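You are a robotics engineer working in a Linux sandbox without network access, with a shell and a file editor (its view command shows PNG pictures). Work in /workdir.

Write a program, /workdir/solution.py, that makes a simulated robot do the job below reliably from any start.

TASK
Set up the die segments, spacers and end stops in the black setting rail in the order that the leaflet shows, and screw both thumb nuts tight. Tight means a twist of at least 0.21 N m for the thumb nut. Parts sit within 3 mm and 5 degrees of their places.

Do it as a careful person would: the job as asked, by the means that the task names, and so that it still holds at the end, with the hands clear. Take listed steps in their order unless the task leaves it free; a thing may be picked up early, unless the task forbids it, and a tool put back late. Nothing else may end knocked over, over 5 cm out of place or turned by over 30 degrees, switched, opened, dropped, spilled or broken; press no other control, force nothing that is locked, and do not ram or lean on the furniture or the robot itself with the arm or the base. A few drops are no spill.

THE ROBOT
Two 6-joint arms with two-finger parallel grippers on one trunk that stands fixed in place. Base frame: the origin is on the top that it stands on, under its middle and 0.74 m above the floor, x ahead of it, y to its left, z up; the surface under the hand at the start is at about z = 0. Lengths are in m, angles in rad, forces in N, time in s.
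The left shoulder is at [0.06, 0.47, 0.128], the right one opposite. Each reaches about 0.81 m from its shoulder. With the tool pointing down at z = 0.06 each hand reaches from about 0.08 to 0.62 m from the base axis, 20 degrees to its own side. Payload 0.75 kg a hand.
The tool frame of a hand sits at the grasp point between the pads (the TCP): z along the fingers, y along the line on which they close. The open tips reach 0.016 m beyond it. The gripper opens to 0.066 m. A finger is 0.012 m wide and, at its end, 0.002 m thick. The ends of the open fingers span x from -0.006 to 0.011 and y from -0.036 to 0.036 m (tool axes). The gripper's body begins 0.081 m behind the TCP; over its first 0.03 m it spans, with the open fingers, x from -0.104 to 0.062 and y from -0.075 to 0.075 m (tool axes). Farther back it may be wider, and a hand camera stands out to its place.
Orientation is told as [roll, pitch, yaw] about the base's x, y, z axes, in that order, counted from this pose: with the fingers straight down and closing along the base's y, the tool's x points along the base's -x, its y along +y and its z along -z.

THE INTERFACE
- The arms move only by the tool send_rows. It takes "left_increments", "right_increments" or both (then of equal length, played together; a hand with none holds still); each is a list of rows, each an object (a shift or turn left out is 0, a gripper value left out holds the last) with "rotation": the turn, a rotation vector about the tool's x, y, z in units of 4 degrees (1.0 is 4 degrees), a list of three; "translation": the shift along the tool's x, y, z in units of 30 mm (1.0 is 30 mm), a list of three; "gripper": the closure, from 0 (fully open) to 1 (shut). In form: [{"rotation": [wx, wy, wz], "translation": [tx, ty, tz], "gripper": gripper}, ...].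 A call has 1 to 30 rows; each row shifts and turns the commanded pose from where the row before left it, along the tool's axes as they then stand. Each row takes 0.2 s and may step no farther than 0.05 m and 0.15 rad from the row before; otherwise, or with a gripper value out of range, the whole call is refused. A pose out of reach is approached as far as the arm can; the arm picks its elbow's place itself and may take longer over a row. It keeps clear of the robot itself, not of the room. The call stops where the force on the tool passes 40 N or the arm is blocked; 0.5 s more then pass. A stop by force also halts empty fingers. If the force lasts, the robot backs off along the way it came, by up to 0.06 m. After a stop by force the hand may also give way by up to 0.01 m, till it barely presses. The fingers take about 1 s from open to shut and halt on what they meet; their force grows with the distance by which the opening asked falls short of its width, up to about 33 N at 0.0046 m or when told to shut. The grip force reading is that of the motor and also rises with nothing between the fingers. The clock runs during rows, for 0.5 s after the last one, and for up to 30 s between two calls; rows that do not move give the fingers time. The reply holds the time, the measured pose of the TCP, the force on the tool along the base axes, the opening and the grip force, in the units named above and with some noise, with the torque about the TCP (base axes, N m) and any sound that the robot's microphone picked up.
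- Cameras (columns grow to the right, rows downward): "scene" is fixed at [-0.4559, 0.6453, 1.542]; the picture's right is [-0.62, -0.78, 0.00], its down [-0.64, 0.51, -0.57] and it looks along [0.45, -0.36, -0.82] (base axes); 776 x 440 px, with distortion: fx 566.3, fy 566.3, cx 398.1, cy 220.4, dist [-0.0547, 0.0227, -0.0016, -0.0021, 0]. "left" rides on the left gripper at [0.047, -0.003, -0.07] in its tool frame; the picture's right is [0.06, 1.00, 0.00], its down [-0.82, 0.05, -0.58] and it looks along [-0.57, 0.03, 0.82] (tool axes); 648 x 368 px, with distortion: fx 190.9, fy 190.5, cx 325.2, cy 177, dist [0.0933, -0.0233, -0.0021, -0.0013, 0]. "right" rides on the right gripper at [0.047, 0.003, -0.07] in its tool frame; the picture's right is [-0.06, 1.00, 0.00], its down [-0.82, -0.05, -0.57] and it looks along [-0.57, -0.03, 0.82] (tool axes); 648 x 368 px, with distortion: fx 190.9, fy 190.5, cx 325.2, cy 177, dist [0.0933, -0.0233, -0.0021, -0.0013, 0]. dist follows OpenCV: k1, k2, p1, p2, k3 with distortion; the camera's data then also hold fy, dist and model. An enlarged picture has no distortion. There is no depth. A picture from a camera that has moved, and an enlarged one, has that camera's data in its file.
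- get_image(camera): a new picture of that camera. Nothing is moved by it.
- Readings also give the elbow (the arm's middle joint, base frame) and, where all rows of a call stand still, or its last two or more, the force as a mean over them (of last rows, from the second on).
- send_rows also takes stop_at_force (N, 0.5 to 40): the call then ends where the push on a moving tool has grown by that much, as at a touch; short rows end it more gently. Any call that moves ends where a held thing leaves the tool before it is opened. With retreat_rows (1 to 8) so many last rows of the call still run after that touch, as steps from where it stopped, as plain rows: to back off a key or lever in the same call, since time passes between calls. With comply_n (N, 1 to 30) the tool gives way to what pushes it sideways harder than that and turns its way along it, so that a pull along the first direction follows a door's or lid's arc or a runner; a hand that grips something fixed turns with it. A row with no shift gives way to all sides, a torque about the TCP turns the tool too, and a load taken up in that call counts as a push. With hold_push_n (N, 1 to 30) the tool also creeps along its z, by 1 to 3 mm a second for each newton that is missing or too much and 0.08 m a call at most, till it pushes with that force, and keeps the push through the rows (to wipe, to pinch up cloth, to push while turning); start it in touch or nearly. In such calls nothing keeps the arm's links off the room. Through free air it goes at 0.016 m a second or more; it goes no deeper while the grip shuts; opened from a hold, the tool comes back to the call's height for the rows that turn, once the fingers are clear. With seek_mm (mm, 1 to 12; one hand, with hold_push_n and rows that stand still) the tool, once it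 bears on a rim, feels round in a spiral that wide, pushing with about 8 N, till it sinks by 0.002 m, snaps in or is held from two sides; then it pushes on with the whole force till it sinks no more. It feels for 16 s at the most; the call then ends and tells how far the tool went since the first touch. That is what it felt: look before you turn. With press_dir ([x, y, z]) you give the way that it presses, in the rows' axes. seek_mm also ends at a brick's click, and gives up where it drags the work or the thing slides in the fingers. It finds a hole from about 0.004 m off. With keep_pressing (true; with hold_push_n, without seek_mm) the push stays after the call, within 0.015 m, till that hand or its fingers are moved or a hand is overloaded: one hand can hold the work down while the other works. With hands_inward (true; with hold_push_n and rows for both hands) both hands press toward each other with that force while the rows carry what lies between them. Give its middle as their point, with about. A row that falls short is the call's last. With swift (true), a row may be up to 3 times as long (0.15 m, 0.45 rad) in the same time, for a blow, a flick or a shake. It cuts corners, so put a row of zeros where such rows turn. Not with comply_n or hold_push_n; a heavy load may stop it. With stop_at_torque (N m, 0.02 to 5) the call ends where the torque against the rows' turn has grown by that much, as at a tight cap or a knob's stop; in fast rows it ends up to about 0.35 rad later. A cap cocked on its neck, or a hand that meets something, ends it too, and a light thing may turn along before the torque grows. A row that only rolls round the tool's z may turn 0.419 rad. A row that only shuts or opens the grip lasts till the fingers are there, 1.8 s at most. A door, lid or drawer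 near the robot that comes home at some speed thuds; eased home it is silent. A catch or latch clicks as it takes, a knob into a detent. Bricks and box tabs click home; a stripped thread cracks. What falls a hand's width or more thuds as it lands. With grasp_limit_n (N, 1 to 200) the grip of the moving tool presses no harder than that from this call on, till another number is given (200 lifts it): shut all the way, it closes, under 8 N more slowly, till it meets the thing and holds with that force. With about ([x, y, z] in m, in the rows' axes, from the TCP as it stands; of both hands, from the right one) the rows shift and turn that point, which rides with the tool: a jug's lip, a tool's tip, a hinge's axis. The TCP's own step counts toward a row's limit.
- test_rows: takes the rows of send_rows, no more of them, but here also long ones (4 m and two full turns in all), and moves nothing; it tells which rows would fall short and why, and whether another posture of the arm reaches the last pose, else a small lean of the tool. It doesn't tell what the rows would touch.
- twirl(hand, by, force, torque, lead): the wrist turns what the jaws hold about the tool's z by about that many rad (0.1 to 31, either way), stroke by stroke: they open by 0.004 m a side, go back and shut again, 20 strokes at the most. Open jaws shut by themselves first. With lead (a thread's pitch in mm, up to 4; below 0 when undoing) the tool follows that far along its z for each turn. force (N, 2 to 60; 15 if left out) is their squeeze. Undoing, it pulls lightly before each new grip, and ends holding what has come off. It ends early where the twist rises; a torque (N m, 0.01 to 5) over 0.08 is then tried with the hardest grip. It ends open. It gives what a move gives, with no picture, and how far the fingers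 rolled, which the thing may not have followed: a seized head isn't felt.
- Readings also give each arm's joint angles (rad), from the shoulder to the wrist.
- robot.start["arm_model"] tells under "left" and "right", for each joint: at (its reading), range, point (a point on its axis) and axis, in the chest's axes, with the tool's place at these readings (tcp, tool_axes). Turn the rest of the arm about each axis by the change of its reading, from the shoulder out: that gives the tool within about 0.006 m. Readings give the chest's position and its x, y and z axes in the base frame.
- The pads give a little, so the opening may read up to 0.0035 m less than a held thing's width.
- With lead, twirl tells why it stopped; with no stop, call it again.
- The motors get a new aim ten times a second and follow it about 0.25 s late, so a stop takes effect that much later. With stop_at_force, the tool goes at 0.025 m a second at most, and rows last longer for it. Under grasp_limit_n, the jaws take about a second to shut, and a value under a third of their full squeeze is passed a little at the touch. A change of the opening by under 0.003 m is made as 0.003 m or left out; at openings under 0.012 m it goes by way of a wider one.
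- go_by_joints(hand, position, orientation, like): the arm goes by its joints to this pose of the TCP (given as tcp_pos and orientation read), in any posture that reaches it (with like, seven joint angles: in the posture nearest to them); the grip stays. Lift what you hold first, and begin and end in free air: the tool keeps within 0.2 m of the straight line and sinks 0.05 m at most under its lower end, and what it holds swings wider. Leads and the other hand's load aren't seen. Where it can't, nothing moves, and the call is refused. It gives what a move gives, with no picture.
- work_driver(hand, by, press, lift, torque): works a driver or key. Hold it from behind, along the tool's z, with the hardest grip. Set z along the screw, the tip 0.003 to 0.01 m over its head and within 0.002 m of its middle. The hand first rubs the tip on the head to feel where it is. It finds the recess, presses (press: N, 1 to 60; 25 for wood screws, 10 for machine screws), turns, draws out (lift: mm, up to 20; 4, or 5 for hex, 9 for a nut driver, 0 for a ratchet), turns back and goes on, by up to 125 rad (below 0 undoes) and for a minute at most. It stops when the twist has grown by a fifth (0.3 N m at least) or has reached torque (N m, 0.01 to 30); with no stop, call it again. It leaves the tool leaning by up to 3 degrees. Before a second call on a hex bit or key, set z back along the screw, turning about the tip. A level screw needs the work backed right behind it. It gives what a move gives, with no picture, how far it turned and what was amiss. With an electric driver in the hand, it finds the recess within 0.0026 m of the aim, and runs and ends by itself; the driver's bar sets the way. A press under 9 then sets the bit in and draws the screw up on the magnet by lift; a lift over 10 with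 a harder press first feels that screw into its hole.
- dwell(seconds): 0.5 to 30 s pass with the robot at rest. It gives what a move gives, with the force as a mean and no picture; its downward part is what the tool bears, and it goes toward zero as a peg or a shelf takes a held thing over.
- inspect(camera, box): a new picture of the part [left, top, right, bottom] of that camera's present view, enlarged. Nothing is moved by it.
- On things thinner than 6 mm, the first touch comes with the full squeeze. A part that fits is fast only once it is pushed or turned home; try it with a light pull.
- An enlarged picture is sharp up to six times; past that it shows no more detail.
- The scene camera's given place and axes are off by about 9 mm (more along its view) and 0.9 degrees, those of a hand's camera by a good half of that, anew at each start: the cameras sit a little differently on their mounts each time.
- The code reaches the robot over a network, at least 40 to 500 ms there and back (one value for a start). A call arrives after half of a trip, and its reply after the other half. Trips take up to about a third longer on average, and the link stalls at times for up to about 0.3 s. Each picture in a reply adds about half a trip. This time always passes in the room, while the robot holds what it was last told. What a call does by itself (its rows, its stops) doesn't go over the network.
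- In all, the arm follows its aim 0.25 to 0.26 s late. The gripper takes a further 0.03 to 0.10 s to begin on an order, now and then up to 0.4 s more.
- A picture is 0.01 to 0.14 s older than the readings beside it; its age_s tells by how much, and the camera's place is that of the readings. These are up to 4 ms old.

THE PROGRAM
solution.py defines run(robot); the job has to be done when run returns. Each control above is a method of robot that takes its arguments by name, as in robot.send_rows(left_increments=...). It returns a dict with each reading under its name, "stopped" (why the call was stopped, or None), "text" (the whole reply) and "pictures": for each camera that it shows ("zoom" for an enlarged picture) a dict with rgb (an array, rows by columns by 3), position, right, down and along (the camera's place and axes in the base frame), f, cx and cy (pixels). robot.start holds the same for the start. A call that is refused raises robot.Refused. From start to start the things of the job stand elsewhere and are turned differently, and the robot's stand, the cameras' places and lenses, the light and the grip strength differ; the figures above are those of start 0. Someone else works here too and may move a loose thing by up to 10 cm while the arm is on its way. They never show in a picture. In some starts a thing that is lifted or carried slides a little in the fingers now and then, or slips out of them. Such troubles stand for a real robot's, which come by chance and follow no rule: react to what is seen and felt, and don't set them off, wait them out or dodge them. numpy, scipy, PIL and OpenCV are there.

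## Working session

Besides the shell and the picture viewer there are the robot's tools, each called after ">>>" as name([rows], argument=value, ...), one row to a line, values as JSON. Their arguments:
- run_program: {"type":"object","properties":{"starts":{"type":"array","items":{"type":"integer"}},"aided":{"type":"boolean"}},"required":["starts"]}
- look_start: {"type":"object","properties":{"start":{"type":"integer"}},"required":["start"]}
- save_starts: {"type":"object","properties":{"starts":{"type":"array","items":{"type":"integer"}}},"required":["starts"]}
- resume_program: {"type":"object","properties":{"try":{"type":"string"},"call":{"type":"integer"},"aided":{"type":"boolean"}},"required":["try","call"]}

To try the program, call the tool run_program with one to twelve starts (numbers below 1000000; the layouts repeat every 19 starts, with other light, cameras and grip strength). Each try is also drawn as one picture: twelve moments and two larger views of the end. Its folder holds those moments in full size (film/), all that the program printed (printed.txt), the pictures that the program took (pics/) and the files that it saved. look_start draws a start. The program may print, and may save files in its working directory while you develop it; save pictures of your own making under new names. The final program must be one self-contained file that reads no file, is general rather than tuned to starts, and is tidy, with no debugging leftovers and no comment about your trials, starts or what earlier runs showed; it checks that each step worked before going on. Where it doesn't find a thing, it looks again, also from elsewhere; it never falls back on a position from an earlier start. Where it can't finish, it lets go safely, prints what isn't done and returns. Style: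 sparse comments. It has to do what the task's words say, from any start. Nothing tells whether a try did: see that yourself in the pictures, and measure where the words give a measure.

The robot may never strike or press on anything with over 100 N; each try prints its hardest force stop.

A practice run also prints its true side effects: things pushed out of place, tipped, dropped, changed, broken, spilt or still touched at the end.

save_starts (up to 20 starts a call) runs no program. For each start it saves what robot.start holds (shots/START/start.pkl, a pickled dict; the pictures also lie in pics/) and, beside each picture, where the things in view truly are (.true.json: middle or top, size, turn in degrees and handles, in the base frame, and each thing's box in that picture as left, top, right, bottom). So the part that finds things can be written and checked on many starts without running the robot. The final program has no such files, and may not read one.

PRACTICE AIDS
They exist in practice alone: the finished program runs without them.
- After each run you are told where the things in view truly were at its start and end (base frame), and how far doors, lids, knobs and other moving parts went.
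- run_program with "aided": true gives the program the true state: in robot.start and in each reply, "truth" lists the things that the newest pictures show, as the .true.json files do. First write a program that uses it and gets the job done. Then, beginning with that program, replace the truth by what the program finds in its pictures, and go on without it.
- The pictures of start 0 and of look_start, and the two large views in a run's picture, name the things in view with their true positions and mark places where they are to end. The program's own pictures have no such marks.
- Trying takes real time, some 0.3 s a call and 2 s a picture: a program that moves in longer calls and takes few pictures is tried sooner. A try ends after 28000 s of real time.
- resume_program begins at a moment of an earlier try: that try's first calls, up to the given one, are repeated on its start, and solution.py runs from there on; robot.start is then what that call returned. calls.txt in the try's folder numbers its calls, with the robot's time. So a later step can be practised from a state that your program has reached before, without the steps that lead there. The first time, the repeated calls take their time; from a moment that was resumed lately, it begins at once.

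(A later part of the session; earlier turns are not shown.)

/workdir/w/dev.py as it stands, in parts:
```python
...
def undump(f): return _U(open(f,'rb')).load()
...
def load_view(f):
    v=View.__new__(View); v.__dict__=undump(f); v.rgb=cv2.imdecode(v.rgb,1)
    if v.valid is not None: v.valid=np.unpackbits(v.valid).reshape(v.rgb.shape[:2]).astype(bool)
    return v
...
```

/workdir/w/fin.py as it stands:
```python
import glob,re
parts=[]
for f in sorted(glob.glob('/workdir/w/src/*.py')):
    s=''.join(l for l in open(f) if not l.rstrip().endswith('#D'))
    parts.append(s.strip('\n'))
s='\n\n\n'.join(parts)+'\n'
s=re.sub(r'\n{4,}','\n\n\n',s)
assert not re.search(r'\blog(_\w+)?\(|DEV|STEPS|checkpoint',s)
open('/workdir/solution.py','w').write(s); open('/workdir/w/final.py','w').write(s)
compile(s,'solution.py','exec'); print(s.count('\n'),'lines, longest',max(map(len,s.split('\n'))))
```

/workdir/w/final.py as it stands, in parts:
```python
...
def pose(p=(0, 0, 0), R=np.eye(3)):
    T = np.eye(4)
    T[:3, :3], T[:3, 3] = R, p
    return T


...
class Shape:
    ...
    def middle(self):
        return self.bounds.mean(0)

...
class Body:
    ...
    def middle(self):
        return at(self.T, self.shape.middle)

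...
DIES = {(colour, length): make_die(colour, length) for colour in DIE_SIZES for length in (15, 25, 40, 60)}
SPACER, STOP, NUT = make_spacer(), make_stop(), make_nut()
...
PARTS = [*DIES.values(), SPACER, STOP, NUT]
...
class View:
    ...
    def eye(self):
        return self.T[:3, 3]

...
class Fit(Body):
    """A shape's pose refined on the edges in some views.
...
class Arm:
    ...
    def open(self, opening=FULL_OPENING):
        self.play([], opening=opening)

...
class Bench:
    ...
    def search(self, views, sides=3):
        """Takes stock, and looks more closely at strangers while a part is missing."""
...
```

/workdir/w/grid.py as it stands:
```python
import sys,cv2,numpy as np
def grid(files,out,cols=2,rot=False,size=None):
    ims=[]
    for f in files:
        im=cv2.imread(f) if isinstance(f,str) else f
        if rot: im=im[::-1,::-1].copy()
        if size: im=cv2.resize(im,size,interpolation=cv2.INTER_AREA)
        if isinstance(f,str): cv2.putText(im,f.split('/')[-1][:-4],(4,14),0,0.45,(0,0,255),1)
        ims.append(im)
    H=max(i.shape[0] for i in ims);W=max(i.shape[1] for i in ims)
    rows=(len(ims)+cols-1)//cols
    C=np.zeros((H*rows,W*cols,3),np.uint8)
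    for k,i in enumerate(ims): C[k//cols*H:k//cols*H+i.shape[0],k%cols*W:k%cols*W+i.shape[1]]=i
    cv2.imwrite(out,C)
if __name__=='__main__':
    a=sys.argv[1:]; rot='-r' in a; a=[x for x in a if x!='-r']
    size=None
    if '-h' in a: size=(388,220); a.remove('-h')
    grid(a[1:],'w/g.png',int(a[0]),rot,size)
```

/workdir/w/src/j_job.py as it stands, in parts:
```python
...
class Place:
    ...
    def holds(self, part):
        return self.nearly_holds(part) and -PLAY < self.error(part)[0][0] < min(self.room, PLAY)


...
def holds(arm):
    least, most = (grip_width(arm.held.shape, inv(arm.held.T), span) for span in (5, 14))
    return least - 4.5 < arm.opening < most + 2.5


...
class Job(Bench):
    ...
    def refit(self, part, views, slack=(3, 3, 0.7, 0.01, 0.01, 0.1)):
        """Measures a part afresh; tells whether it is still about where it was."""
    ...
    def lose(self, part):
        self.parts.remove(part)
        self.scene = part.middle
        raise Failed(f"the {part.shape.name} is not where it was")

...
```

```bash
cd /workdir && awk '$2>1180' runs/052_start507/calls.txt | awk '{printf "%s:%d:%s ", $1, $2, substr($4,1,4)} END {print ""}'; ls runs/052_start507/pics | grep png | sort -n | tail -70 | tr '\n' ' '
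```

```text
765:1182:send 766:1183:send 767:1183:insp 768:1185:send 769:1192:send 770:1193:send 771:1196:send 772:1197:insp 773:1199:send 774:1200:send 775:1201:send 776:1202:send 777:1203:send 778:1204:send 779:1206:send 780:1207:send 781:1208:send 782:1208:insp 783:1210:send 784:1211:send 785:1212:send 786:1213:send 787:1214:send 788:1215:insp 789:1216:go_b 790:1223:send 791:1226:send 792:1227:get_ 793:1227:insp 794:1229:send 795:1230:get_ 796:1230:insp 797:1232:send 798:1232:get_ 799:1233:insp 800:1237:send 801:1241:send 802:1242:get_ 803:1242:insp 804:1245:send 805:1245:get_ 806:1246:insp 807:1251:send 808:1251:get_ 809:1251:insp 810:1258:send 811:1260:send 812:1260:get_ 813:1261:insp 814:1274:send 815:1277:send 816:1277:get_ 817:1278:insp 818:1282:send 819:1283:get_ 820:1283:insp 821:1290:send 822:1293:send 823:1293:get_ 824:1293:insp 825:1312:send 826:1317:send 827:1317:get_ 828:1318:send 829:1320:send 830:1320:insp 831:1321:send 832:1322:send 833:1324:send 834:1325:send 835:1326:send 836:1327:send 837:1329:send 838:1330:send 839:1330:insp 840:1332:send 841:1337:send 842:1341:send 843:1341:get_ 844:1341:insp 845:1343:send 846:1344:get_ 847:1344:insp 848:1346:send 849:1347:get_ 850:1347:insp 851:1352:send 852:1356:send 853:1356:get_ 854:1356:insp 855:1360:send 856:1360:get_ 857:1360:insp 858:1365:send 859:1365:get_ 860:1366:insp 861:1373:send 862:1374:send 863:1375:get_ 864:1375:insp 865:1385:send 866:1388:send 867:1389:get_ 868:1389:insp 869:1391:send 870:1391:get_ 871:1392:insp 872:1394:send 873:1394:get_ 874:1395:insp 875:1399:send 876:1403:send 877:1404:get_ 878:1404:insp 879:1407:send 880:1408:get_ 881:1408:insp 882:1413:send 883:1413:get_ 884:1414:insp 885:1421:send 886:1422:send 887:1423:get_ 888:1423:insp 889:1432:send 890:1434:send 891:1435:get_ 892:1438:send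 893:1439:get_ 894:1442:send 895:1442:get_ 896:1445:send 897:1446:get_ 898:1452:send 899:1452:get_ 900:1455:send 901:1455:get_ 902:1457:send 903:1458:get_ 904:1462:send 905:1462:get_ 906:1465:send 907:1465:get_ 908:1469:send 909:1470:get_ 910:1474:send 911:1476:send 912:1476:get_ 913:1480:send 914:1480:get_ 915:1484:send 916:1484:get_ 917:1487:send 918:1487:get_ 919:1494:send 920:1494:get_ 921:1496:send 922:1497:get_ 923:1499:send 924:1499:get_ 925:1503:send 926:1504:get_ 927:1506:send 928:1506:get_ 929:1511:send 930:1511:get_ 931:1537:send 932:1537:get_ 933:1537:insp 934:1542:send 935:1543:get_ 936:1543:insp 937:1548:send 938:1548:get_ 939:1549:insp 940:1569:send 941:1572:send 942:1573:get_ 943:1573:insp 944:1578:send 945:1578:get_ 946:1579:insp 947:1586:send 948:1588:send 949:1588:get_ 950:1589:insp 951:1604:send 952:1604:get_ 953:1605:insp 954:1607:send 955:1607:get_ 956:1608:insp 957:1610:send 958:1611:get_ 959:1611:insp 960:1616:send 961:1620:send 962:1620:get_ 963:1621:insp 964:1626:send 
886_zoom.png 895_zoom.png 899_left.png 900_zoom.png 902_left.png 903_zoom.png 905_left.png 906_zoom.png 910_right.png 911_zoom.png 913_right.png 914_zoom.png 916_right.png 917_zoom.png 920_right.png 921_zoom.png 924_left.png 925_zoom.png 927_left.png 928_zoom.png 930_left.png 931_zoom.png 934_right.png 935_zoom.png 937_right.png 938_zoom.png 940_right.png 941_zoom.png 944_right.png 945_zoom.png 949_left.png 951_left.png 953_left.png 955_left.png 957_left.png 959_left.png 961_left.png 963_left.png 965_left.png 967_left.png 970_right.png 972_right.png 974_right.png 976_right.png 978_right.png 980_right.png 983_right.png 985_right.png 987_right.png 989_right.png 991_right.png 992_zoom.png 994_right.png 995_zoom.png 997_right.png 998_zoom.png 1001_left.png 1002_zoom.png 1005_left.png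 1006_zoom.png 1009_left.png 1010_zoom.png 1012_left.png 1013_zoom.png 1015_left.png 1016_zoom.png 1018_left.png 1019_zoom.png 1022_right.png 1023_zoom.png 
```

```bash
cd /workdir && ls runs/052_start507/pics | grep png | sort -n | awk -F_ '$1>810 && $1<900' | tr '\n' ' '; python3 - <<'E'
from PIL import Image, ImageDraw
import glob,re
fs=sorted(glob.glob('/workdir/runs/052_start507/pics/*_zoom.png'),key=lambda f:int(re.findall(r'(\d+)_zoom',f)[0]))
fs=[f for f in fs if int(re.findall(r'(\d+)_zoom',f)[0])>835]
print(len(fs))
W,H=324,184
im=Image.new('RGB',(W*5,H*6))
for i,f in enumerate(fs[:30]):
    a=Image.open(f).convert('RGB'); a.thumbnail((W,H))
    ImageDraw.Draw(a).text((2,2),f.split('/')[-1],fill=(255,0,0))
    im.paste(a,((i%5)*W,(i//5)*H))
im.save('/workdir/w/a507.png')
E
```

```text
815_zoom.png 821_zoom.png 826_zoom.png 836_zoom.png 842_zoom.png 847_left.png 848_zoom.png 850_left.png 851_zoom.png 853_left.png 854_zoom.png 857_right.png 858_zoom.png 860_right.png 861_zoom.png 863_right.png 864_zoom.png 867_right.png 868_zoom.png 871_left.png 872_zoom.png 875_left.png 876_zoom.png 879_left.png 880_zoom.png 883_right.png 886_zoom.png 895_zoom.png 899_left.png 38
```

View /workdir/w/a507.png

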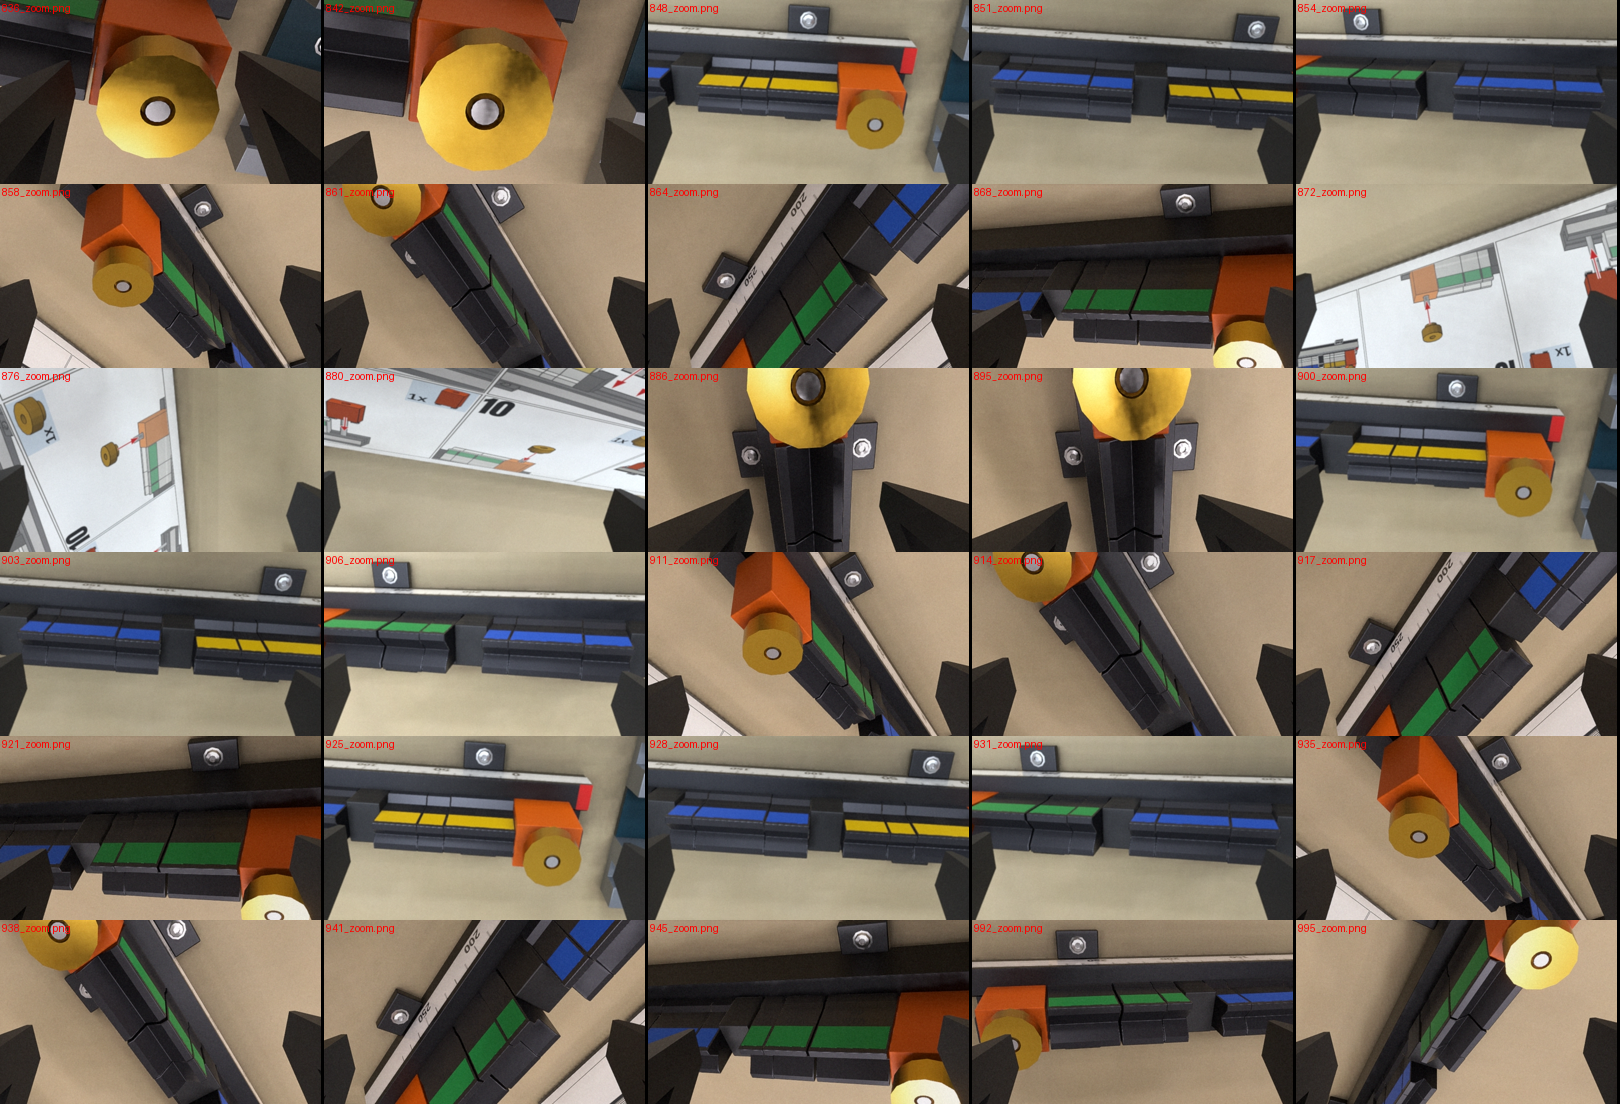

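```bash
cd /workdir && cat w/mk.sh; ls w/src; grep -n "def audit" -A14 w/src/*.py; grep -n "def refit" -A12 w/src/*.py; grep -n "^class Fit" -A75 solution.py
```

```text
#!/bin/bash
# usage: mk.sh [steps] [resume checkpoint]
cd /workdir; cat w/src/*.py w/dev.py > solution.py
echo "STEPS=${1:-60}" >> solution.py
if [ -n "$2" ]; then echo "RESUME='/workdir/$2'" >> solution.py; else echo "RESUME=None" >> solution.py; fi
[ -f w/extra.py ] && cat w/extra.py >> solution.py
python3 -c "import solution"
a_geom.py
b_shapes.py
c_vision.py
d_find.py
e_arm.py
g_cal.py
h_plan.py
i_bench.py
j_job.py
w/src/j_job.py:381:    def audit(self):
w/src/j_job.py-382-        """Measures all that stands in the rail afresh."""
w/src/j_job.py-383-        views = [view for x in (-125, -42, 42, 125) for view in self.look_round(np.array([x, 0, 55.0]), 1)]
w/src/j_job.py-384-        for part in [part for part in self.parts if any(place.holds(part) for place in self.places)]:
w/src/j_job.py-385-            if not self.refit(part, views[1::2], (2, 1, 1, 0.03, 0.03, 0.03)):
w/src/j_job.py-386-                self.lose(part)
w/src/j_job.py-387-        log('  AUDIT', np.array([min((place.error(part)[0][0] for part in self.parts if part.shape is place.shape), key=abs) for place in self.places]))  #D
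w/src/j_job.py-388-
w/src/j_job.py-389-    def unfinished(self):
w/src/j_job.py-390-        return [place for place in self.places if not (place.tight and any(map(place.holds, self.parts)))]
w/src/j_job.py-391-
w/src/j_job.py-392-    def loose_parts(self, place):
w/src/j_job.py-393-        return [part for part in self.parts if part.shape is place.shape
w/src/j_job.py-394-                and not any(other.nearly_holds(part) for other in self.places if other is not place)]
w/src/j_job.py-395-
w/src/j_job.py:79:    def refit(self, part, views, slack=(3, 3, 0.7, 0.01, 0.01, 0.1)):
w/src/j_job.py-80-        """Measures a part afresh; tells whether it is still about where it was."""
w/src/j_job.py-81-        fit = Fit(part.shape, part.T, views, self.known(part), slack, (4, 2, 1, 0.6))
w/src/j_job.py-82-        log_fit('refit', fit, part, views, self.known(part))  #D
w/src/j_job.py-83-        if fit.support > (0.4 if part.shape.colour == "dark" else 0.56) and fit.count > 40:
w/src/j_job.py-84-            part.T = fit.T
w/src/j_job.py-85-            return True
w/src/j_job.py-86-        return False
w/src/j_job.py-87-
w/src/j_job.py-88-    def lose(self, part):
w/src/j_job.py-89-        self.parts.remove(part)
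w/src/j_job.py-90-        self.scene = part.middle
w/src/j_job.py-91-        raise Failed(f"the {part.shape.name} is not where it was")
427:class Fit(Body):
428-    """A shape's pose refined on the edges in some views.
429-
430-    slack holds the pose's expected error (three shifts and three turns about the pivot, along
431-    the given axes), reaches the shrinking search widths in mm."""
432-
433-    def __init__(self, shape, T, views, others, slack, reaches, pivot=None, axes=np.eye(3)):
434-        super().__init__(shape, T)
435-        pivot = self.middle if pivot is None else pivot
436-        anchor = at(inv(T), pivot)
437-        frame = np.kron(np.eye(2), axes)
438-        prior = frame @ np.diag(np.array(slack, float) ** -2) @ frame.T
439-        tones = [view.tones() for view in views]
440-        self.count, self.support, self.information = 0, 0.0, np.zeros((6, 6))
441-        for reach in reaches:
442-            found = [self._search(view, tone, others, reach) for view, tone in zip(views, tones)]
443-            found = [entry for entry in found if entry]
444-            for softness in np.geomspace(0.6, 0.25, 4) if found else ():
445-                centre = at(self.T, anchor)
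446-                rows, misses, weights, hits = map(np.concatenate, zip(*(
447-                    self._linearise(centre, softness, *entry) for entry in found)))
448-                self.information = rows.T @ (rows * weights[:, None])
449-                pull = rows.T @ (weights * misses) + prior @ np.r_[centre - pivot, rotvec(self.T @ inv(T))]
450-                self.T = nudge(self.T, -np.linalg.solve(self.information + prior, pull), centre)
451-                self.count, self.support = len(hits), hits.mean()
452-
453-    def _search(self, view, tones, others, reach):
454-        points, uv, normals = edge_points(view, self, others, 5 if view.valid is not None else 8)
455-        if len(points) < 4:
456-            return None
457-        width = int(np.clip(np.ceil(reach * view.f / np.median(norm(points - view.eye))), 2, 40))
458-        return view, at(inv(self.T), points), uv, normals, width, *edges_across(tones, uv, normals, width)
459-
460-    def _linearise(self, centre, softness, view, local, uv, normals, width, offsets, strengths):
461-        points = at(self.T, local)
462-        misses = ((view.project(points) - uv) * normals).sum(1)[:, None] - offsets
463-        nearest = np.arange(len(uv)), np.abs(misses).argmin(1)
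464-        misses, strengths = misses[nearest], strengths[nearest]
465-        seen = (points - view.eye) @ view.T[:3, :3]
466-        slopes = np.c_[normals, -(normals * seen[:, :2]).sum(1) / seen[:, 2]] * view.f / seen[:, 2:]
467-        slopes = slopes @ view.T[:3, :3].T
468-        scale = max(softness * width, 0.5)
469-        weights = np.minimum(strengths / 12, 1) / (1 + (misses / scale) ** 2) ** 2 / (2 * scale) ** 2
470-        hits = (np.abs(misses) < np.maximum(0.7, 0.3 * view.f / seen[:, 2])) * np.clip(strengths / 6, 0, 1)
471-        return np.c_[slopes, np.cross(points - centre, slopes)], misses, weights, hits
472-
473-
474-def best_poses(body, moves, views, blur, count=1):
475-    """The body's poses after those of the rigid moves that lay its edges best on the views'."""
476-    score = np.zeros(len(moves))
477-    for view in views:
478-        points, _, normals = edge_points(view, body, (), 12)
479-        if len(points) < 4:
480-            continue
481-        tones = view.tones(blur)
482-        gx, gy = cv2.Sobel(tones, -1, 1, 0) / 8, cv2.Sobel(tones, -1, 0, 1) / 8
483-        field = np.dstack([(gx * gx - gy * gy).mean(2), (2 * gx * gy).mean(2)])
484-        field /= (gx * gx + gy * gy).mean(2)[..., None] + 30 / blur ** 2
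485-        wanted = np.c_[normals[:, 0] ** 2 - normals[:, 1] ** 2, 2 * normals.prod(1)]
486-        for i in range(0, len(moves), 500):
487-            some = moves[i:i + 500]
488-            moved = points @ some[:, :3, :3].transpose(0, 2, 1) + some[:, None, :3, 3]
489-            score[i:i + 500] += (pick(field, view.project(moved)) * wanted).sum((1, 2))
490-    return [moves[i] @ body.T for i in np.argsort(-score)[:count]]
491-
492-
493-def paints(rgb, table):
494-    """Masks of the pixels' paints, judged against the table's colour."""
495-    r, g, b = np.moveaxis((rgb.astype(np.float32) + 2) / table * np.float32([1, 0.86, 0.66]), -1, 0)
496-    top = np.maximum(np.maximum(r, g), b)
497-    masks = {
498-        "table": (r > 0.5) & (abs(g / r - 0.86) < 0.07) & (abs(b / r - 0.65) < 0.11),
499-        "yellow": (r > 0.25) & (g > 0.58 * r) & (g < 1.02 * r) & (b < 0.58 * g),
500-        "orange": (r > 0.3) & (g <= 0.58 * r) & (b < 0.5 * r),
501-        "green": (g > 0.12) & (g > 1.1 * r) & (g > 1.25 * b),
502-        "blue": (b > 0.15) & (b > 1.35 * r) & (b > 1.3 * g),
```

```bash
cd /workdir && grep -n "#D" w/src/*.py | cut -c1-190 | head -90; cat w/lib.py | head -60
```

```text
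w/src/d_find.py:225:            fit.paint = evidence / (area + 1)  #D
w/src/d_find.py:231:    if best: best.fits = fits  #D
w/src/d_find.py:232:    log_identify(middle, views, best, postures[0])  #D
w/src/e_arm.py:185:            self.force = np.array(reply[side + "_wrist_force"])  #D
w/src/e_arm.py:196:        log_call(self, control, arguments, reply)  #D
w/src/e_arm.py:253:        log('  ANCHOR', self.side, self.adrift, apart(self.command, self.read) / [1, 1, 1, DEG, DEG, DEG])  #D
w/src/e_arm.py:336:            log('    settle', miss, rotvec(tool @ inv(now)) / DEG, (self.cal.joints(tool) - self.q) * 1000, self.force)  #D
w/src/e_arm.py:359:        log_view(self, view)  #D
w/src/g_cal.py:69:    log('  CAL first', arm.side, arm.cal.solve())  #D
w/src/g_cal.py:76:    log('  CAL', arm.side, arm.cal.solve())  #D
w/src/h_plan.py:209:                DEV['pick'] = (self.arms[side].side, 'cost', costs[side, index], 'grip z', grips[index][:3, 2], 'y', grips[index][:3, 1], *(['CRAMPED', at(grips[index], 1
w/src/h_plan.py:220:            log('  destination', direct.min(), staged.min())  #D
w/src/i_bench.py:130:                log('  vanished', part.shape.name, part.middle, shares)  #D
w/src/i_bench.py:157:        log('  stock', len(self.parts), 'missing', [shape.name for shape in self.missing()], 'strangers', self.strangers)  #D
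w/src/j_job.py:69:    log('  twists', *twists[1:], 'opening', arm.opening)  #D
w/src/j_job.py:82:        log_fit('refit', fit, part, views, self.known(part))  #D
w/src/j_job.py:110:        log_fit('held', fit, guess, [view], (), tool)  #D
w/src/j_job.py:114:            log('  UPENDED')  #D
w/src/j_job.py:142:        log('  gripped', arm.opening, grip_width(part.shape, seat))  #D
w/src/j_job.py:172:            log('  to', T[:3, 3], T[:3, 2], home)  #D
w/src/j_job.py:193:        log('  set down', apart(arm.tool @ arm.held.T, T) / [1, 1, 1, DEG, DEG, DEG])  #D
w/src/j_job.py:205:            log('    dip', offset, aim, arm.force)  #D
w/src/j_job.py:219:            log('    settle', miss, lead)  #D
w/src/j_job.py:226:        log('  PLACED', part.shape.name, part.middle - at(home, part.shape.middle))  #D
w/src/j_job.py:254:        log('  PLACED', shape.name, part.T[:3, 3] - rest[:3, 3])  #D
w/src/j_job.py:260:        log_fit('nut', fit, nut, [view], ())  #D
w/src/j_job.py:285:            log('  stroke', left, stopped, arm.q[5], arm.twist, arm.opening)  #D
w/src/j_job.py:309:        log('  picking', *DEV['pick'])  #D
w/src/j_job.py:335:        log('  DRAG', arm.side, tool[:3, 3], tool[:3, 2], way)  #D
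w/src/j_job.py:347:        log('FILL', place.shape.name, place.T[:3, 3], 'from', part.middle, 'up', part.T[:3, 2])  #D
w/src/j_job.py:387:        log('  AUDIT', np.array([min((place.error(part)[0][0] for part in self.parts if part.shape is place.shape), key=abs) for place in self.places]))  #D
w/src/j_job.py:400:            checkpoint(self)  #D
w/src/j_job.py:423:                log('TROUBLE', trouble)  #D
w/src/j_job.py:440:            log('TROUBLE', trouble)  #D
import glob,pickle,sys,time
sys.path.insert(0,'/workdir/w')
from grid import grid
for _f in sorted(glob.glob('/workdir/w/src/*.py')):
    exec(compile(open(_f).read(),_f,'exec'))
np.set_printoptions(suppress=True,linewidth=170,precision=2)
cv2.setNumThreads(1)
def unpack(d,valid):
    v=View.__new__(View)
    v.rgb=cv2.imdecode(d['rgb'],1); v.f=d['f']; v.centre=d['centre']; v.size=d['size']; v.valid=valid if d['wide'] else None
    v.T=d['T']; v.q=d['q']; v.table=d['table']
    S={'upper arm':UPPER_LINK,'forearm':LOWER_LINK,'palm':PALM}
    v.screens=[Body(S[n] if n in S else make_fingers(d.get('opening',66)),T,m) for n,T,m in d['screens']]
    return v
LEN={'short':15,'middle':25,'long':40,'longest':60}
def shape_of(name):
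    w=name.split()
    if w[0] in LEN: return DIES[w[1],LEN[w[0]]]
    return {'spacer':SPACER,'end':STOP,'thumb':NUT}.get(w[0])
def load(s):
    f=sorted(glob.glob(f'/workdir/runs/*_start{s}/survey.pkl'))[-1]
    D=pickle.load(open(f,'rb'))
    D['wide']=[[unpack(d,D['valid']) for d in l] for l in D['wide']]
    D['zoom']=[unpack(d,D['valid']) for d in D['zoom']]
    D['things']=[(shape_of(t['name']),at(D['W'],np.array(t['centre'])*1000),t) for t in D['truth'] if shape_of(t['name'])]
    return D
def draw(v,bodies,col=(0,255,255),im=None,gamma=0.7,others=()):
    if im is None: im=(255*(v.rgb[...,::-1]/255.)**gamma).astype(np.uint8).copy()
    for b in bodies:
        p,uv,n=edge_points(v,b,[o for o in others if o is not b],3)
        for u in uv: im[int(round(u[1])),int(round(u[0]))]=col
    return im
exec(compile(open('/workdir/w/dev.py').read(),'/workdir/w/dev.py','exec'))
```

```bash
cd /workdir && grep -n "def log_fit" -A14 w/dev.py; f=$(grep -l AUDIT runs/04*/printed.txt runs/04*/*.log runs/04*/log* 2>/dev/null | tail -1); echo $f; grep -B16 AUDIT $f | tail -17 | cut -c1-200
```

```text
46:def log_fit(kind,fit,guess,views,others,tool=np.eye(4)):
47-    R=tool[:3,:3]
48-    log('   ',kind,fit.shape.name[:9],'n',fit.count,'sup',float(fit.support),'moved',(fit.middle-guess.middle)@R,rotvec(fit.T@inv(guess.T))@R/DEG,'at',fit.middle)
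49-    if DEV['on']:
50-        cv2.imwrite(f'o{views[0].n:04}_{kind}.jpg',overlay(views[0],[fit],others))
51-        dump(dict(fit=Body(fit.shape,fit.T),guess=Body(guess.shape,guess.T),others=[Body(b.shape,b.T) for b in others],views=[v.n for v in views]),f'f{views[0].n:04}_{kind}.pk')
52-def log_identify(m,views,best,leaning):
53-    if best is None: return log('    identify none',m,leaning)
54-    riv=max([g.merit for g in best.fits if g.shape is not best.shape or norm(g.middle-best.middle)>3],default=0); del best.fits
55-    log('    identify',best.shape.name[:9],best.middle,'up',best.T[:3,2],'sup',float(best.support),'paint',float(best.paint),'merit',int(best.merit),'rival',float(riv/best.merit),leaning)
56-def log_rail(job,arm):
57-    v=arm.photo(); o=job.parts+[Body(arm.held.shape,arm.tool@arm.held.T,1)]; p=(arm.tool@arm.held.T)[:3,3]
58-    f=Fit(RAIL.shape,np.eye(4),[v],o,[2]*3+[.01]*3,(3,1.5,.8),p)
59-    log('    rail n',f.count,'sup',float(f.support),at(f.T,p)-p,rotvec(f.T)/DEG); cv2.imwrite(f'o{v.n:04}_rail.jpg',overlay(v,[f],o))
60-def checkpoint(job):
runs/046_start321/log.txt
 676   944   ANCHOR right False [2.3 0.5 11.4 1.2 -1.2 -0.4]
 690   966     refit end stop n 88 sup 0.89 moved [-0. 0.2 0.1] [0.5 -0.2 0.1] at [-158.8 0.5 47.]
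 690   966     refit thumb nut n 95 sup 0.92 moved [-0.1 0.4 0.] [-0.1 0.2 -0.1] at [-159.6 -0. 83.4]
 690   966     refit yellow 40 n 410 sup 0.77 moved [0.3 -0.1 0.9] [0. -0.3 -0.4] at [-120.6 -0.4 43.8]
 690   966     refit yellow 15 n 285 sup 0.75 moved [-0.2 -0.1 1.] [0.1 0. -0.1] at [-92.6 -0.4 45.]
 690   966     refit yellow 25 n 309 sup 0.76 moved [-0.2 -0.1 1.2] [0.3 0.6 0.2] at [-73.2 -0.2 44.8]
 690   966     refit spacer n 113 sup 0.69 moved [0.1 0.1 -0.3] [-0.2 -0. -0.1] at [-50.9 0.1 34.2]
 690   966     refit blue 25 m n 393 sup 0.72 moved [0.2 0. -0.2] [0. -0.5 -0.2] at [-27.6 0.1 43.7]
 690   966     refit blue 40 m n 461 sup 0.77 moved [0.2 -0. -0.4] [-0. -0.2 -0.2] at [5.1 -0.3 43.7]
 690   966     refit blue 15 m n 287 sup 0.80 moved [0.1 -0.2 0.1] [0.1 0.3 0.3] at [31.7 -0.1 43.9]
 690   966     refit spacer n 126 sup 0.79 moved [0.2 -0. -0.3] [0.2 -0. 0.] at [49.9 0.2 34.]
 690   966     refit green 15  n 332 sup 0.71 moved [0.1 -0.1 0.1] [0. -0.1 -0.] at [67.7 -0.6 44.2]
 690   966     refit green 25  n 396 sup 0.75 moved [-0.6 0.1 -0.2] [0.1 -0. 0.7] at [88.5 -0.3 44.]
 690   966     refit green 40  n 442 sup 0.69 moved [-0.5 0.2 -0.3] [-0.5 -0.6 -0.2] at [121. -0.5 44.3]
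 690   966     refit end stop n 98 sup 0.90 moved [-0.2 -0.3 0.3] [0.2 0.2 -0.2] at [160.4 -0.6 47.3]
 690   966     refit thumb nut n 95 sup 0.90 moved [-0.4 -0.5 -0.1] [0.1 -0.2 0.] at [159.7 -0.1 83.3]
 690   966   AUDIT [1. 0.2 0.9 1.1 0.2 -0.3 0.2 0.1 -1.1 -0.7 -0.7 -0.2 -0.5 0.6 -0.1]
```

```bash
cd /workdir && python3 - <<'E'
import glob,re,collections,numpy as np
S=collections.defaultdict(list)
for f in sorted(glob.glob('runs/04[0-9]*/log.txt')):
    L=open(f).read().splitlines()
    for i,l in enumerate(L):
        if ' AUDIT' in l:
            j=i-1
            while 'refit' in L[j] and L[j].split()[0]==l.split()[0]:
                m=re.search(r'refit (.*?) n (\d+) sup ([\d.]+)',L[j]); S[m[1].strip()].append((float(m[3]),f.split('/')[1])); j-=1
for k,v in S.items():
    v.sort(); a=np.array([x[0] for x in v]); print(k,len(a),a.mean().round(2),a.std().round(3),v[:3])
E
```

```text
thumb nut 68 0.9 0.031 [(0.82, '043_start305'), (0.83, '044_start311'), (0.83, '046_start316')]
end stop 68 0.91 0.044 [(0.74, '042_start38'), (0.76, '046_start317'), (0.78, '043_start301')]
green 40 41 0.72 0.065 [(0.51, '046_start317'), (0.56, '046_start314'), (0.6, '046_start317')]
green 25 41 0.7 0.087 [(0.47, '046_start317'), (0.5, '043_start307'), (0.53, '043_start302')]
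green 15 41 0.67 0.057 [(0.48, '043_start307'), (0.55, '046_start317'), (0.56, '046_start314')]
spacer 82 0.72 0.073 [(0.55, '046_start318'), (0.56, '046_start317'), (0.57, '043_start301')]
blue 15 m 41 0.72 0.057 [(0.56, '043_start302'), (0.59, '043_start301'), (0.62, '043_start307')]
blue 40 m 41 0.75 0.058 [(0.58, '043_start302'), (0.61, '043_start302'), (0.63, '044_start310')]
blue 25 m 41 0.75 0.057 [(0.63, '043_start302'), (0.63, '043_start302'), (0.63, '044_start310')]
yellow 25 41 0.77 0.046 [(0.66, '043_start303'), (0.66, '044_start311'), (0.67, '043_start300')]
yellow 15 41 0.76 0.05 [(0.62, '043_start300'), (0.69, '043_start307'), (0.7, '046_start316')]
yellow 40 41 0.82 0.039 [(0.73, '046_start314'), (0.75, '044_start311'), (0.75, '046_start318')]
```

```bash
cd /workdir && export OMP_NUM_THREADS=1 OPENBLAS_NUM_THREADS=1 && grep -n "def load_view" -A8 w/dev.py; grep -n "def undump" -A8 w/dev.py; cat > w/t9.py <<'E'
exec(open('/workdir/w/lib.py').read())
import os
for run in sys.argv[1:]:
    for f in sorted(glob.glob(f'/workdir/runs/{run}/f*_refit.pk')):
        d=undump(f)
        if len(d['views'])<3: continue
        views=[load_view(f'/workdir/runs/{run}',n) for n in d['views']]
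        bodies=d['others']+[d['fit']]
        print(run,d['views'],[v.eye.round().tolist() for v in views])
        for p in bodies:
            if 'green' in p.shape.name and abs(p.middle[1])<3 and abs(p.middle[0])<170:
                o=[b for b in bodies if b is not p]
                out=[]
                for vs in [views]+[[v] for v in views]:
                    fit=Fit(p.shape,p.T,vs,o,(2,1,1,.03,.03,.03),(4,2,1,.6))
                    if fit.count: out.append(f'n{fit.count} s{fit.support:.2f} {(fit.middle-p.middle).round(1)}')
                print('  ',p.shape.name[:9],' | '.join(out))
E
python3 w/t9.py 046_start317 043_start307 043_start302 046_start314 2>&1 | cut -c1-200
```

```text
37:def load_view(f):
38-    v=View.__new__(View); v.__dict__=undump(f); v.rgb=cv2.imdecode(v.rgb,1)
39-    if v.valid is not None: v.valid=np.unpackbits(v.valid).reshape(v.rgb.shape[:2]).astype(bool)
40-    return v
41-def overlay(v,bodies,others=(),gamma=.65):
42-    im=(255*(v.rgb[...,::-1]/255.)**gamma).astype(np.uint8).copy()
43-    for b,col in zip(bodies,((0,255,255),(255,0,255),(255,255,0))):
44-        for u in edge_points(v,b,others,5)[1]: cv2.circle(im,(int(round(u[0])),int(round(u[1]))),int(v.valid is None and b is bodies[0]),col,-1)
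45-    return im[::-1,::-1]
25:def undump(f): return _U(open(f,'rb')).load()
26-def log_call(arm,control,args,r):
27-    DEV['n']+=1; DEV['t']=r.get('time',DEV['t'])
28-    if r.get('stopped') or 'out of reach' in r['text']: log('  STOP',control,r['stopped'],r['text'][:200].replace('\n',' | '))
29-    for l in r['text'].split('\n'):
30-        if 'sound' in l.lower() or 'heard' in l.lower(): log('  SOUND',l)
31-    if r.get('truth'): DEV['truth']=r['truth']
32-    with open('calls.log','a') as f: f.write(f"{DEV['n']} {DEV['t']} {arm.side} {control} {np.round(arm.tool[:3,3],2).tolist()} q {np.round(arm.q,4).tolist()} c {np.round(unchain(inv(arm.shoulder)@arm.command),4).tolist()} w {arm.opening:.1f} {r.get(arm.side+'_gripper_force')} F {arm.force.tolist()}\n")
33-def log_view(arm,v):
Traceback (most recent call last):
  File "/workdir/w/t9.py", line 7, in <module>
    views=[load_view(f'/workdir/runs/{run}',n) for n in d['views']]
           ~~~~~~~~~^^^^^^^^^^^^^^^^^^^^^^^^^^
TypeError: load_view() takes 1 positional argument but 2 were given
```

```bash
cd /workdir && export OMP_NUM_THREADS=1 OPENBLAS_NUM_THREADS=1 && sed -n 33,36p w/dev.py; ls runs/046_start317 | grep '^v' | tail -3; sed -i "s#load_view(f'/workdir/runs/{run}',n)#load_view(glob.glob(f'/workdir/runs/{run}/v{n:04}*.pk')[0])#" w/t9.py; python3 w/t9.py 046_start317 043_start307 043_start302 046_start314 2>&1 | cut -c1-200
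```

```text
def log_view(arm,v):
    v.n=DEV['n']; DEV['W']=arm.cal.base@inv(arm.shoulder); d=dict(v.__dict__); d['rgb']=cv2.imencode('.jpg',v.rgb,[cv2.IMWRITE_JPEG_QUALITY,99,cv2.IMWRITE_JPEG_SAMPLING_FACTOR,cv2.IMWRITE_JPEG_SAMPLING_FACTOR_444])[1]
    d['valid']=None if v.valid is None else np.packbits(v.valid); d['tool']=arm.cal.tool(v.q); d['held']=arm.held; d['side']=arm.side
    dump(d,f'v{v.n:04}.pk')
v0800.pk
v0803.pk
v0804.pk
046_start317 [540, 543, 546, 550] [[-122.0, -90.0, 273.0], [-44.0, -87.0, 272.0], [-1.0, -75.0, 273.0], [207.0, -9.0, 274.0]]
   green 15  n187 s0.62 [ 0.1  0.1 -0.2] | n127 s0.73 [ 0.  -0.5  0.1] | n55 s0.77 [-1.   0.1  0.2]
   green 25  n231 s0.58 [ 0.2  0.  -0.4] | n171 s0.67 [-0.3 -0.2  0.3] | n129 s0.67 [-0.4  0.1  0. ]
   green 40  n359 s0.56 [ 0.4  0.2 -0.7] | n180 s0.68 [-0.  -0.1  0.1] | n231 s0.89 [-0.7  0.7 -0.8]
046_start317 [720, 723, 726, 730] [[-125.0, -87.0, 273.0], [-41.0, -88.0, 273.0], [-2.0, -73.0, 273.0], [212.0, 2.0, 262.0]]
   green 15  n197 s0.56 [ 0.  -0.1  0.1] | n135 s0.70 [ 0.  -0.1  0. ] | n48 s0.69 [-0.4  0.2  0.1]
   green 25  n223 s0.57 [ 0.1  0.1 -0.1] | n143 s0.65 [-0.1 -0.2  0.4] | n75 s0.75 [-1.  -0.2  0.2]
   green 40  n274 s0.66 [ 0.2  0.  -0.2] | n176 s0.66 [-0.2 -0.1  0.6] | n111 s0.81 [-0.8 -0.2 -0. ]
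046_start317 [766, 769, 772, 776] [[-124.0, -89.0, 275.0], [-43.0, -88.0, 274.0], [-1.0, -75.0, 273.0], [215.0, 1.0, 271.0]]
   green 15  n202 s0.56 [0. 0. 0.] | n4 s0.22 [-0.2  0.1 -0. ] | n134 s0.71 [ 0.  -0.1 -0.1] | n53 s0.75 [-0.5  0.2 -0. ]
   green 25  n239 s0.60 [-0.7 -0.4 -0.2] | n159 s0.71 [-0.8 -0.5 -0. ] | n101 s0.66 [-0.4 -0.3 -0.1]
   green 40  n278 s0.71 [ 0.2  0.1 -0.4] | n167 s0.63 [-0.2 -0.1  0.6] | n101 s0.88 [-0.7 -0.1 -0.1]
046_start317 [794, 797, 800, 804] [[-127.0, -89.0, 274.0], [-41.0, -90.0, 272.0], [-3.0, -75.0, 272.0], [210.0, 2.0, 274.0]]
   green 15  n188 s0.55 [ 0.  -0.   0.1] | n137 s0.66 [ 0.   0.  -0.1] | n56 s0.66 [-0.6  0.3 -0. ]
   green 25  n235 s0.60 [-0.1 -0.   0. ] | n153 s0.72 [-0.3 -0.1  0.3] | n99 s0.56 [-0.1  0.2 -0.1]
   green 40  n281 s0.69 [ 0.7  0.3 -0.8] | n173 s0.62 [0.3 0.  0.5] | n106 s0.84 [-0.6  0.2 -0.2]
043_start307 [666, 669, 673, 676] [[-127.0, -87.0, 273.0], [-88.0, -71.0, 271.0], [121.0, -137.0, 220.0], [125.0, -87.0, 269.0]]
   green 15  n340 s0.50 [-0.1  0.2 -0. ] | n40 s0.67 [-0.7  0.6  0.1] | n155 s0.60 [-0.   0.3  0.4] | n143 s0.61 [-0.  -0.1 -0.2]
   green 25  n427 s0.62 [-0.6 -0.1  0.4] | n9 s0.11 [-0.2  0.1  0. ] | n219 s0.62 [-0.6 -0.1  0.1] | n198 s0.67 [-0.7 -0.  -0.2]
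   green 40  n404 s0.64 [ 0.  -0.2  0.2] | n153 s0.60 [0.1 0.4 0.3] | n250 s0.74 [-0.  -0.1 -0.2]
043_start302 [654, 657, 661, 664] [[-123.0, -84.0, 274.0], [-87.0, -73.0, 273.0], [118.0, -44.0, 263.0], [168.0, -75.0, 270.0]]
   green 15  n295 s0.65 [-0.  0. -0.] | n32 s0.62 [0.  0.5 0.2] | n145 s0.75 [ 0.3 -0.3  0.1] | n128 s0.70 [ 0.1 -0.   0. ]
   green 25  n395 s0.58 [-0.2 -0.   0.3] | n6 s0.24 [ 0.1 -0.2 -0. ] | n200 s0.62 [-0.2 -0.1 -0.1] | n177 s0.52 [-0.7  0.2 -0.1]
   green 40  n402 s0.73 [ 0.  -0.1  0. ] | n160 s0.78 [ 0.  -0.2  0. ] | n240 s0.70 [-0.1  0.2 -0.5]
043_start302 [687, 690, 694, 697] [[-126.0, -89.0, 273.0], [-89.0, -74.0, 273.0], [117.0, -45.0, 272.0], [169.0, -75.0, 275.0]]
   green 15  n253 s0.62 [-0.  -0.1  0.2] | n28 s0.53 [0.2 0.5 0.2] | n126 s0.70 [ 0.2 -0.4 -0. ] | n109 s0.72 [-0.1 -0.1 -0.1]
   green 25  n347 s0.69 [ 0.1 -0.1  0.3] | n7 s0.14 [ 0.2 -0.2 -0. ] | n181 s0.74 [-0.  -0.  -0.5] | n155 s0.71 [-0.2  0.2 -0.2]
   green 40  n422 s0.72 [ 0.1 -0.1  0.3] | n167 s0.76 [ 0.1 -0.1 -0.4] | n255 s0.70 [-0.   0.1 -0. ]
046_start314 [532, 535, 538, 542] [[-128.0, -85.0, 271.0], [-39.0, -89.0, 270.0], [-3.0, -73.0, 272.0], [259.0, -84.0, 233.0]]
   green 15  n227 s0.57 [ 0.1 -0.   0.1] | n124 s0.66 [-0.  -0.3 -0.4] | n93 s0.64 [-0.5  0.1  0.3]
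   green 25  n342 s0.57 [ 0. -0.  0.] | n177 s0.74 [ 0.2  0.1 -0.5] | n150 s0.61 [-0.3  0.4 -0.2]
   green 40  n455 s0.56 [0.1 0.1 0.1] | n180 s0.71 [-0.6 -0.3 -0.4] | n270 s0.66 [-0.2  0.2 -0.2]
046_start314 [650, 653, 656, 660] [[-121.0, -87.0, 272.0], [-41.0, -88.0, 273.0], [-4.0, -71.0, 272.0], [259.0, -79.0, 226.0]]
   green 15  n267 s0.69 [-0.  0.  0.] | n7 s0.57 [-0.2 -0.1 -0. ] | n136 s0.71 [ 0.2  0.  -0.4] | n119 s0.68 [-0.  0. -0.]
   green 25  n336 s0.67 [-0.  -0.   0.1] | n177 s0.75 [ 0.1  0.  -0.3] | n145 s0.63 [-0.3  0.1 -0.3]
   green 40  n420 s0.71 [ 0.  0. -0.] | n190 s0.74 [ 0.  -0.  -0.4] | n230 s0.63 [-0.2  0.1 -0. ]
```

```bash
cd /workdir && cp -r w/src w/src_051 && python3 - <<'E'
p='w/src/j_job.py'
s=open(p).read()
old='''        for part in [part for part in self.parts if any(place.holds(part) for place in self.places)]:
            if not self.refit(part, views[1::2], (2, 1, 1, 0.03, 0.03, 0.03)):
                self.lose(part)
'''
new='''        together_or_singly = [views[1::2]] + [[view] for view in views[1::2]]
        for part in [part for part in self.parts if any(place.holds(part) for place in self.places)]:
            if not any(self.refit(part, some, (2, 1, 1, 0.03, 0.03, 0.03)) for some in together_or_singly):
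                self.lose(part)
'''
assert s.count(old)==1
open(p,'w').write(s.replace(old,new))
E
export OMP_NUM_THREADS=1 OPENBLAS_NUM_THREADS=1
cat > w/t10.py <<'E'
exec(open('/workdir/w/lib.py').read())
ok=bad=fa=fn=0
for f in sorted(glob.glob('/workdir/runs/04[3-6]*/f*_refit.pk')):
    d=undump(f)
    if len(d['views'])<3: continue
    run=f.split('/')[3]
    views=[load_view(f'/workdir/runs/{run}/v{n:04}.pk') for n in d['views']]
    bodies=d['others']+[d['fit']]
    def passes(shape,T,o):
        for vs in [views]+[[v] for v in views]:
            fit=Fit(shape,T,vs,o,(2,1,1,.03,.03,.03),(4,2,1,.6))
            if fit.support>(0.4 if shape.colour=='dark' else .56) and fit.count>40: return fit
    inrail=[p for p in bodies if p.shape in PARTS and abs(p.middle[1])<3 and abs(p.middle[0])<170]
    for p in inrail:
        if 'green' in p.shape.name or p.shape is SPACER:
            o=[b for b in bodies if b is not p]
            if passes(p.shape,p.T,o): ok+=1
            else: bad+=1; print('rejected',run,p.shape.name)
    if len(inrail)==13:   # right stop and nut absent: must be rejected
        for shape,z in ((STOP,20),(NUT,74),(DIES['green',25],13),(SPACER,13)):
            fn+=1
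            g=passes(shape,pose((160,0,z)),bodies)
            if g: fa+=1; print('false accept',run,shape.name,g.count,round(g.support,2),g.middle.round(1))
print(ok,bad,'absent',fn,'accepted',fa)
E
timeout 560 python3 w/t10.py
```

```text
false accept 044_start310 spacer 53 0.44 [159.7  -0.1  34.3]
200 0 absent 56 accepted 1
```

```bash
cd /workdir && python3 w/fin.py && cp solution.py w/final_053.py && diff w/final_051.py solution.py
```

```text
2060 lines, longest 120
1992a1993
>         together_or_singly = [views[1::2]] + [[view] for view in views[1::2]]
1994c1995
<             if not self.refit(part, views[1::2], (2, 1, 1, 0.03, 0.03, 0.03)):
---
>             if not any(self.refit(part, some, (2, 1, 1, 0.03, 0.03, 0.03)) for some in together_or_singly):
```

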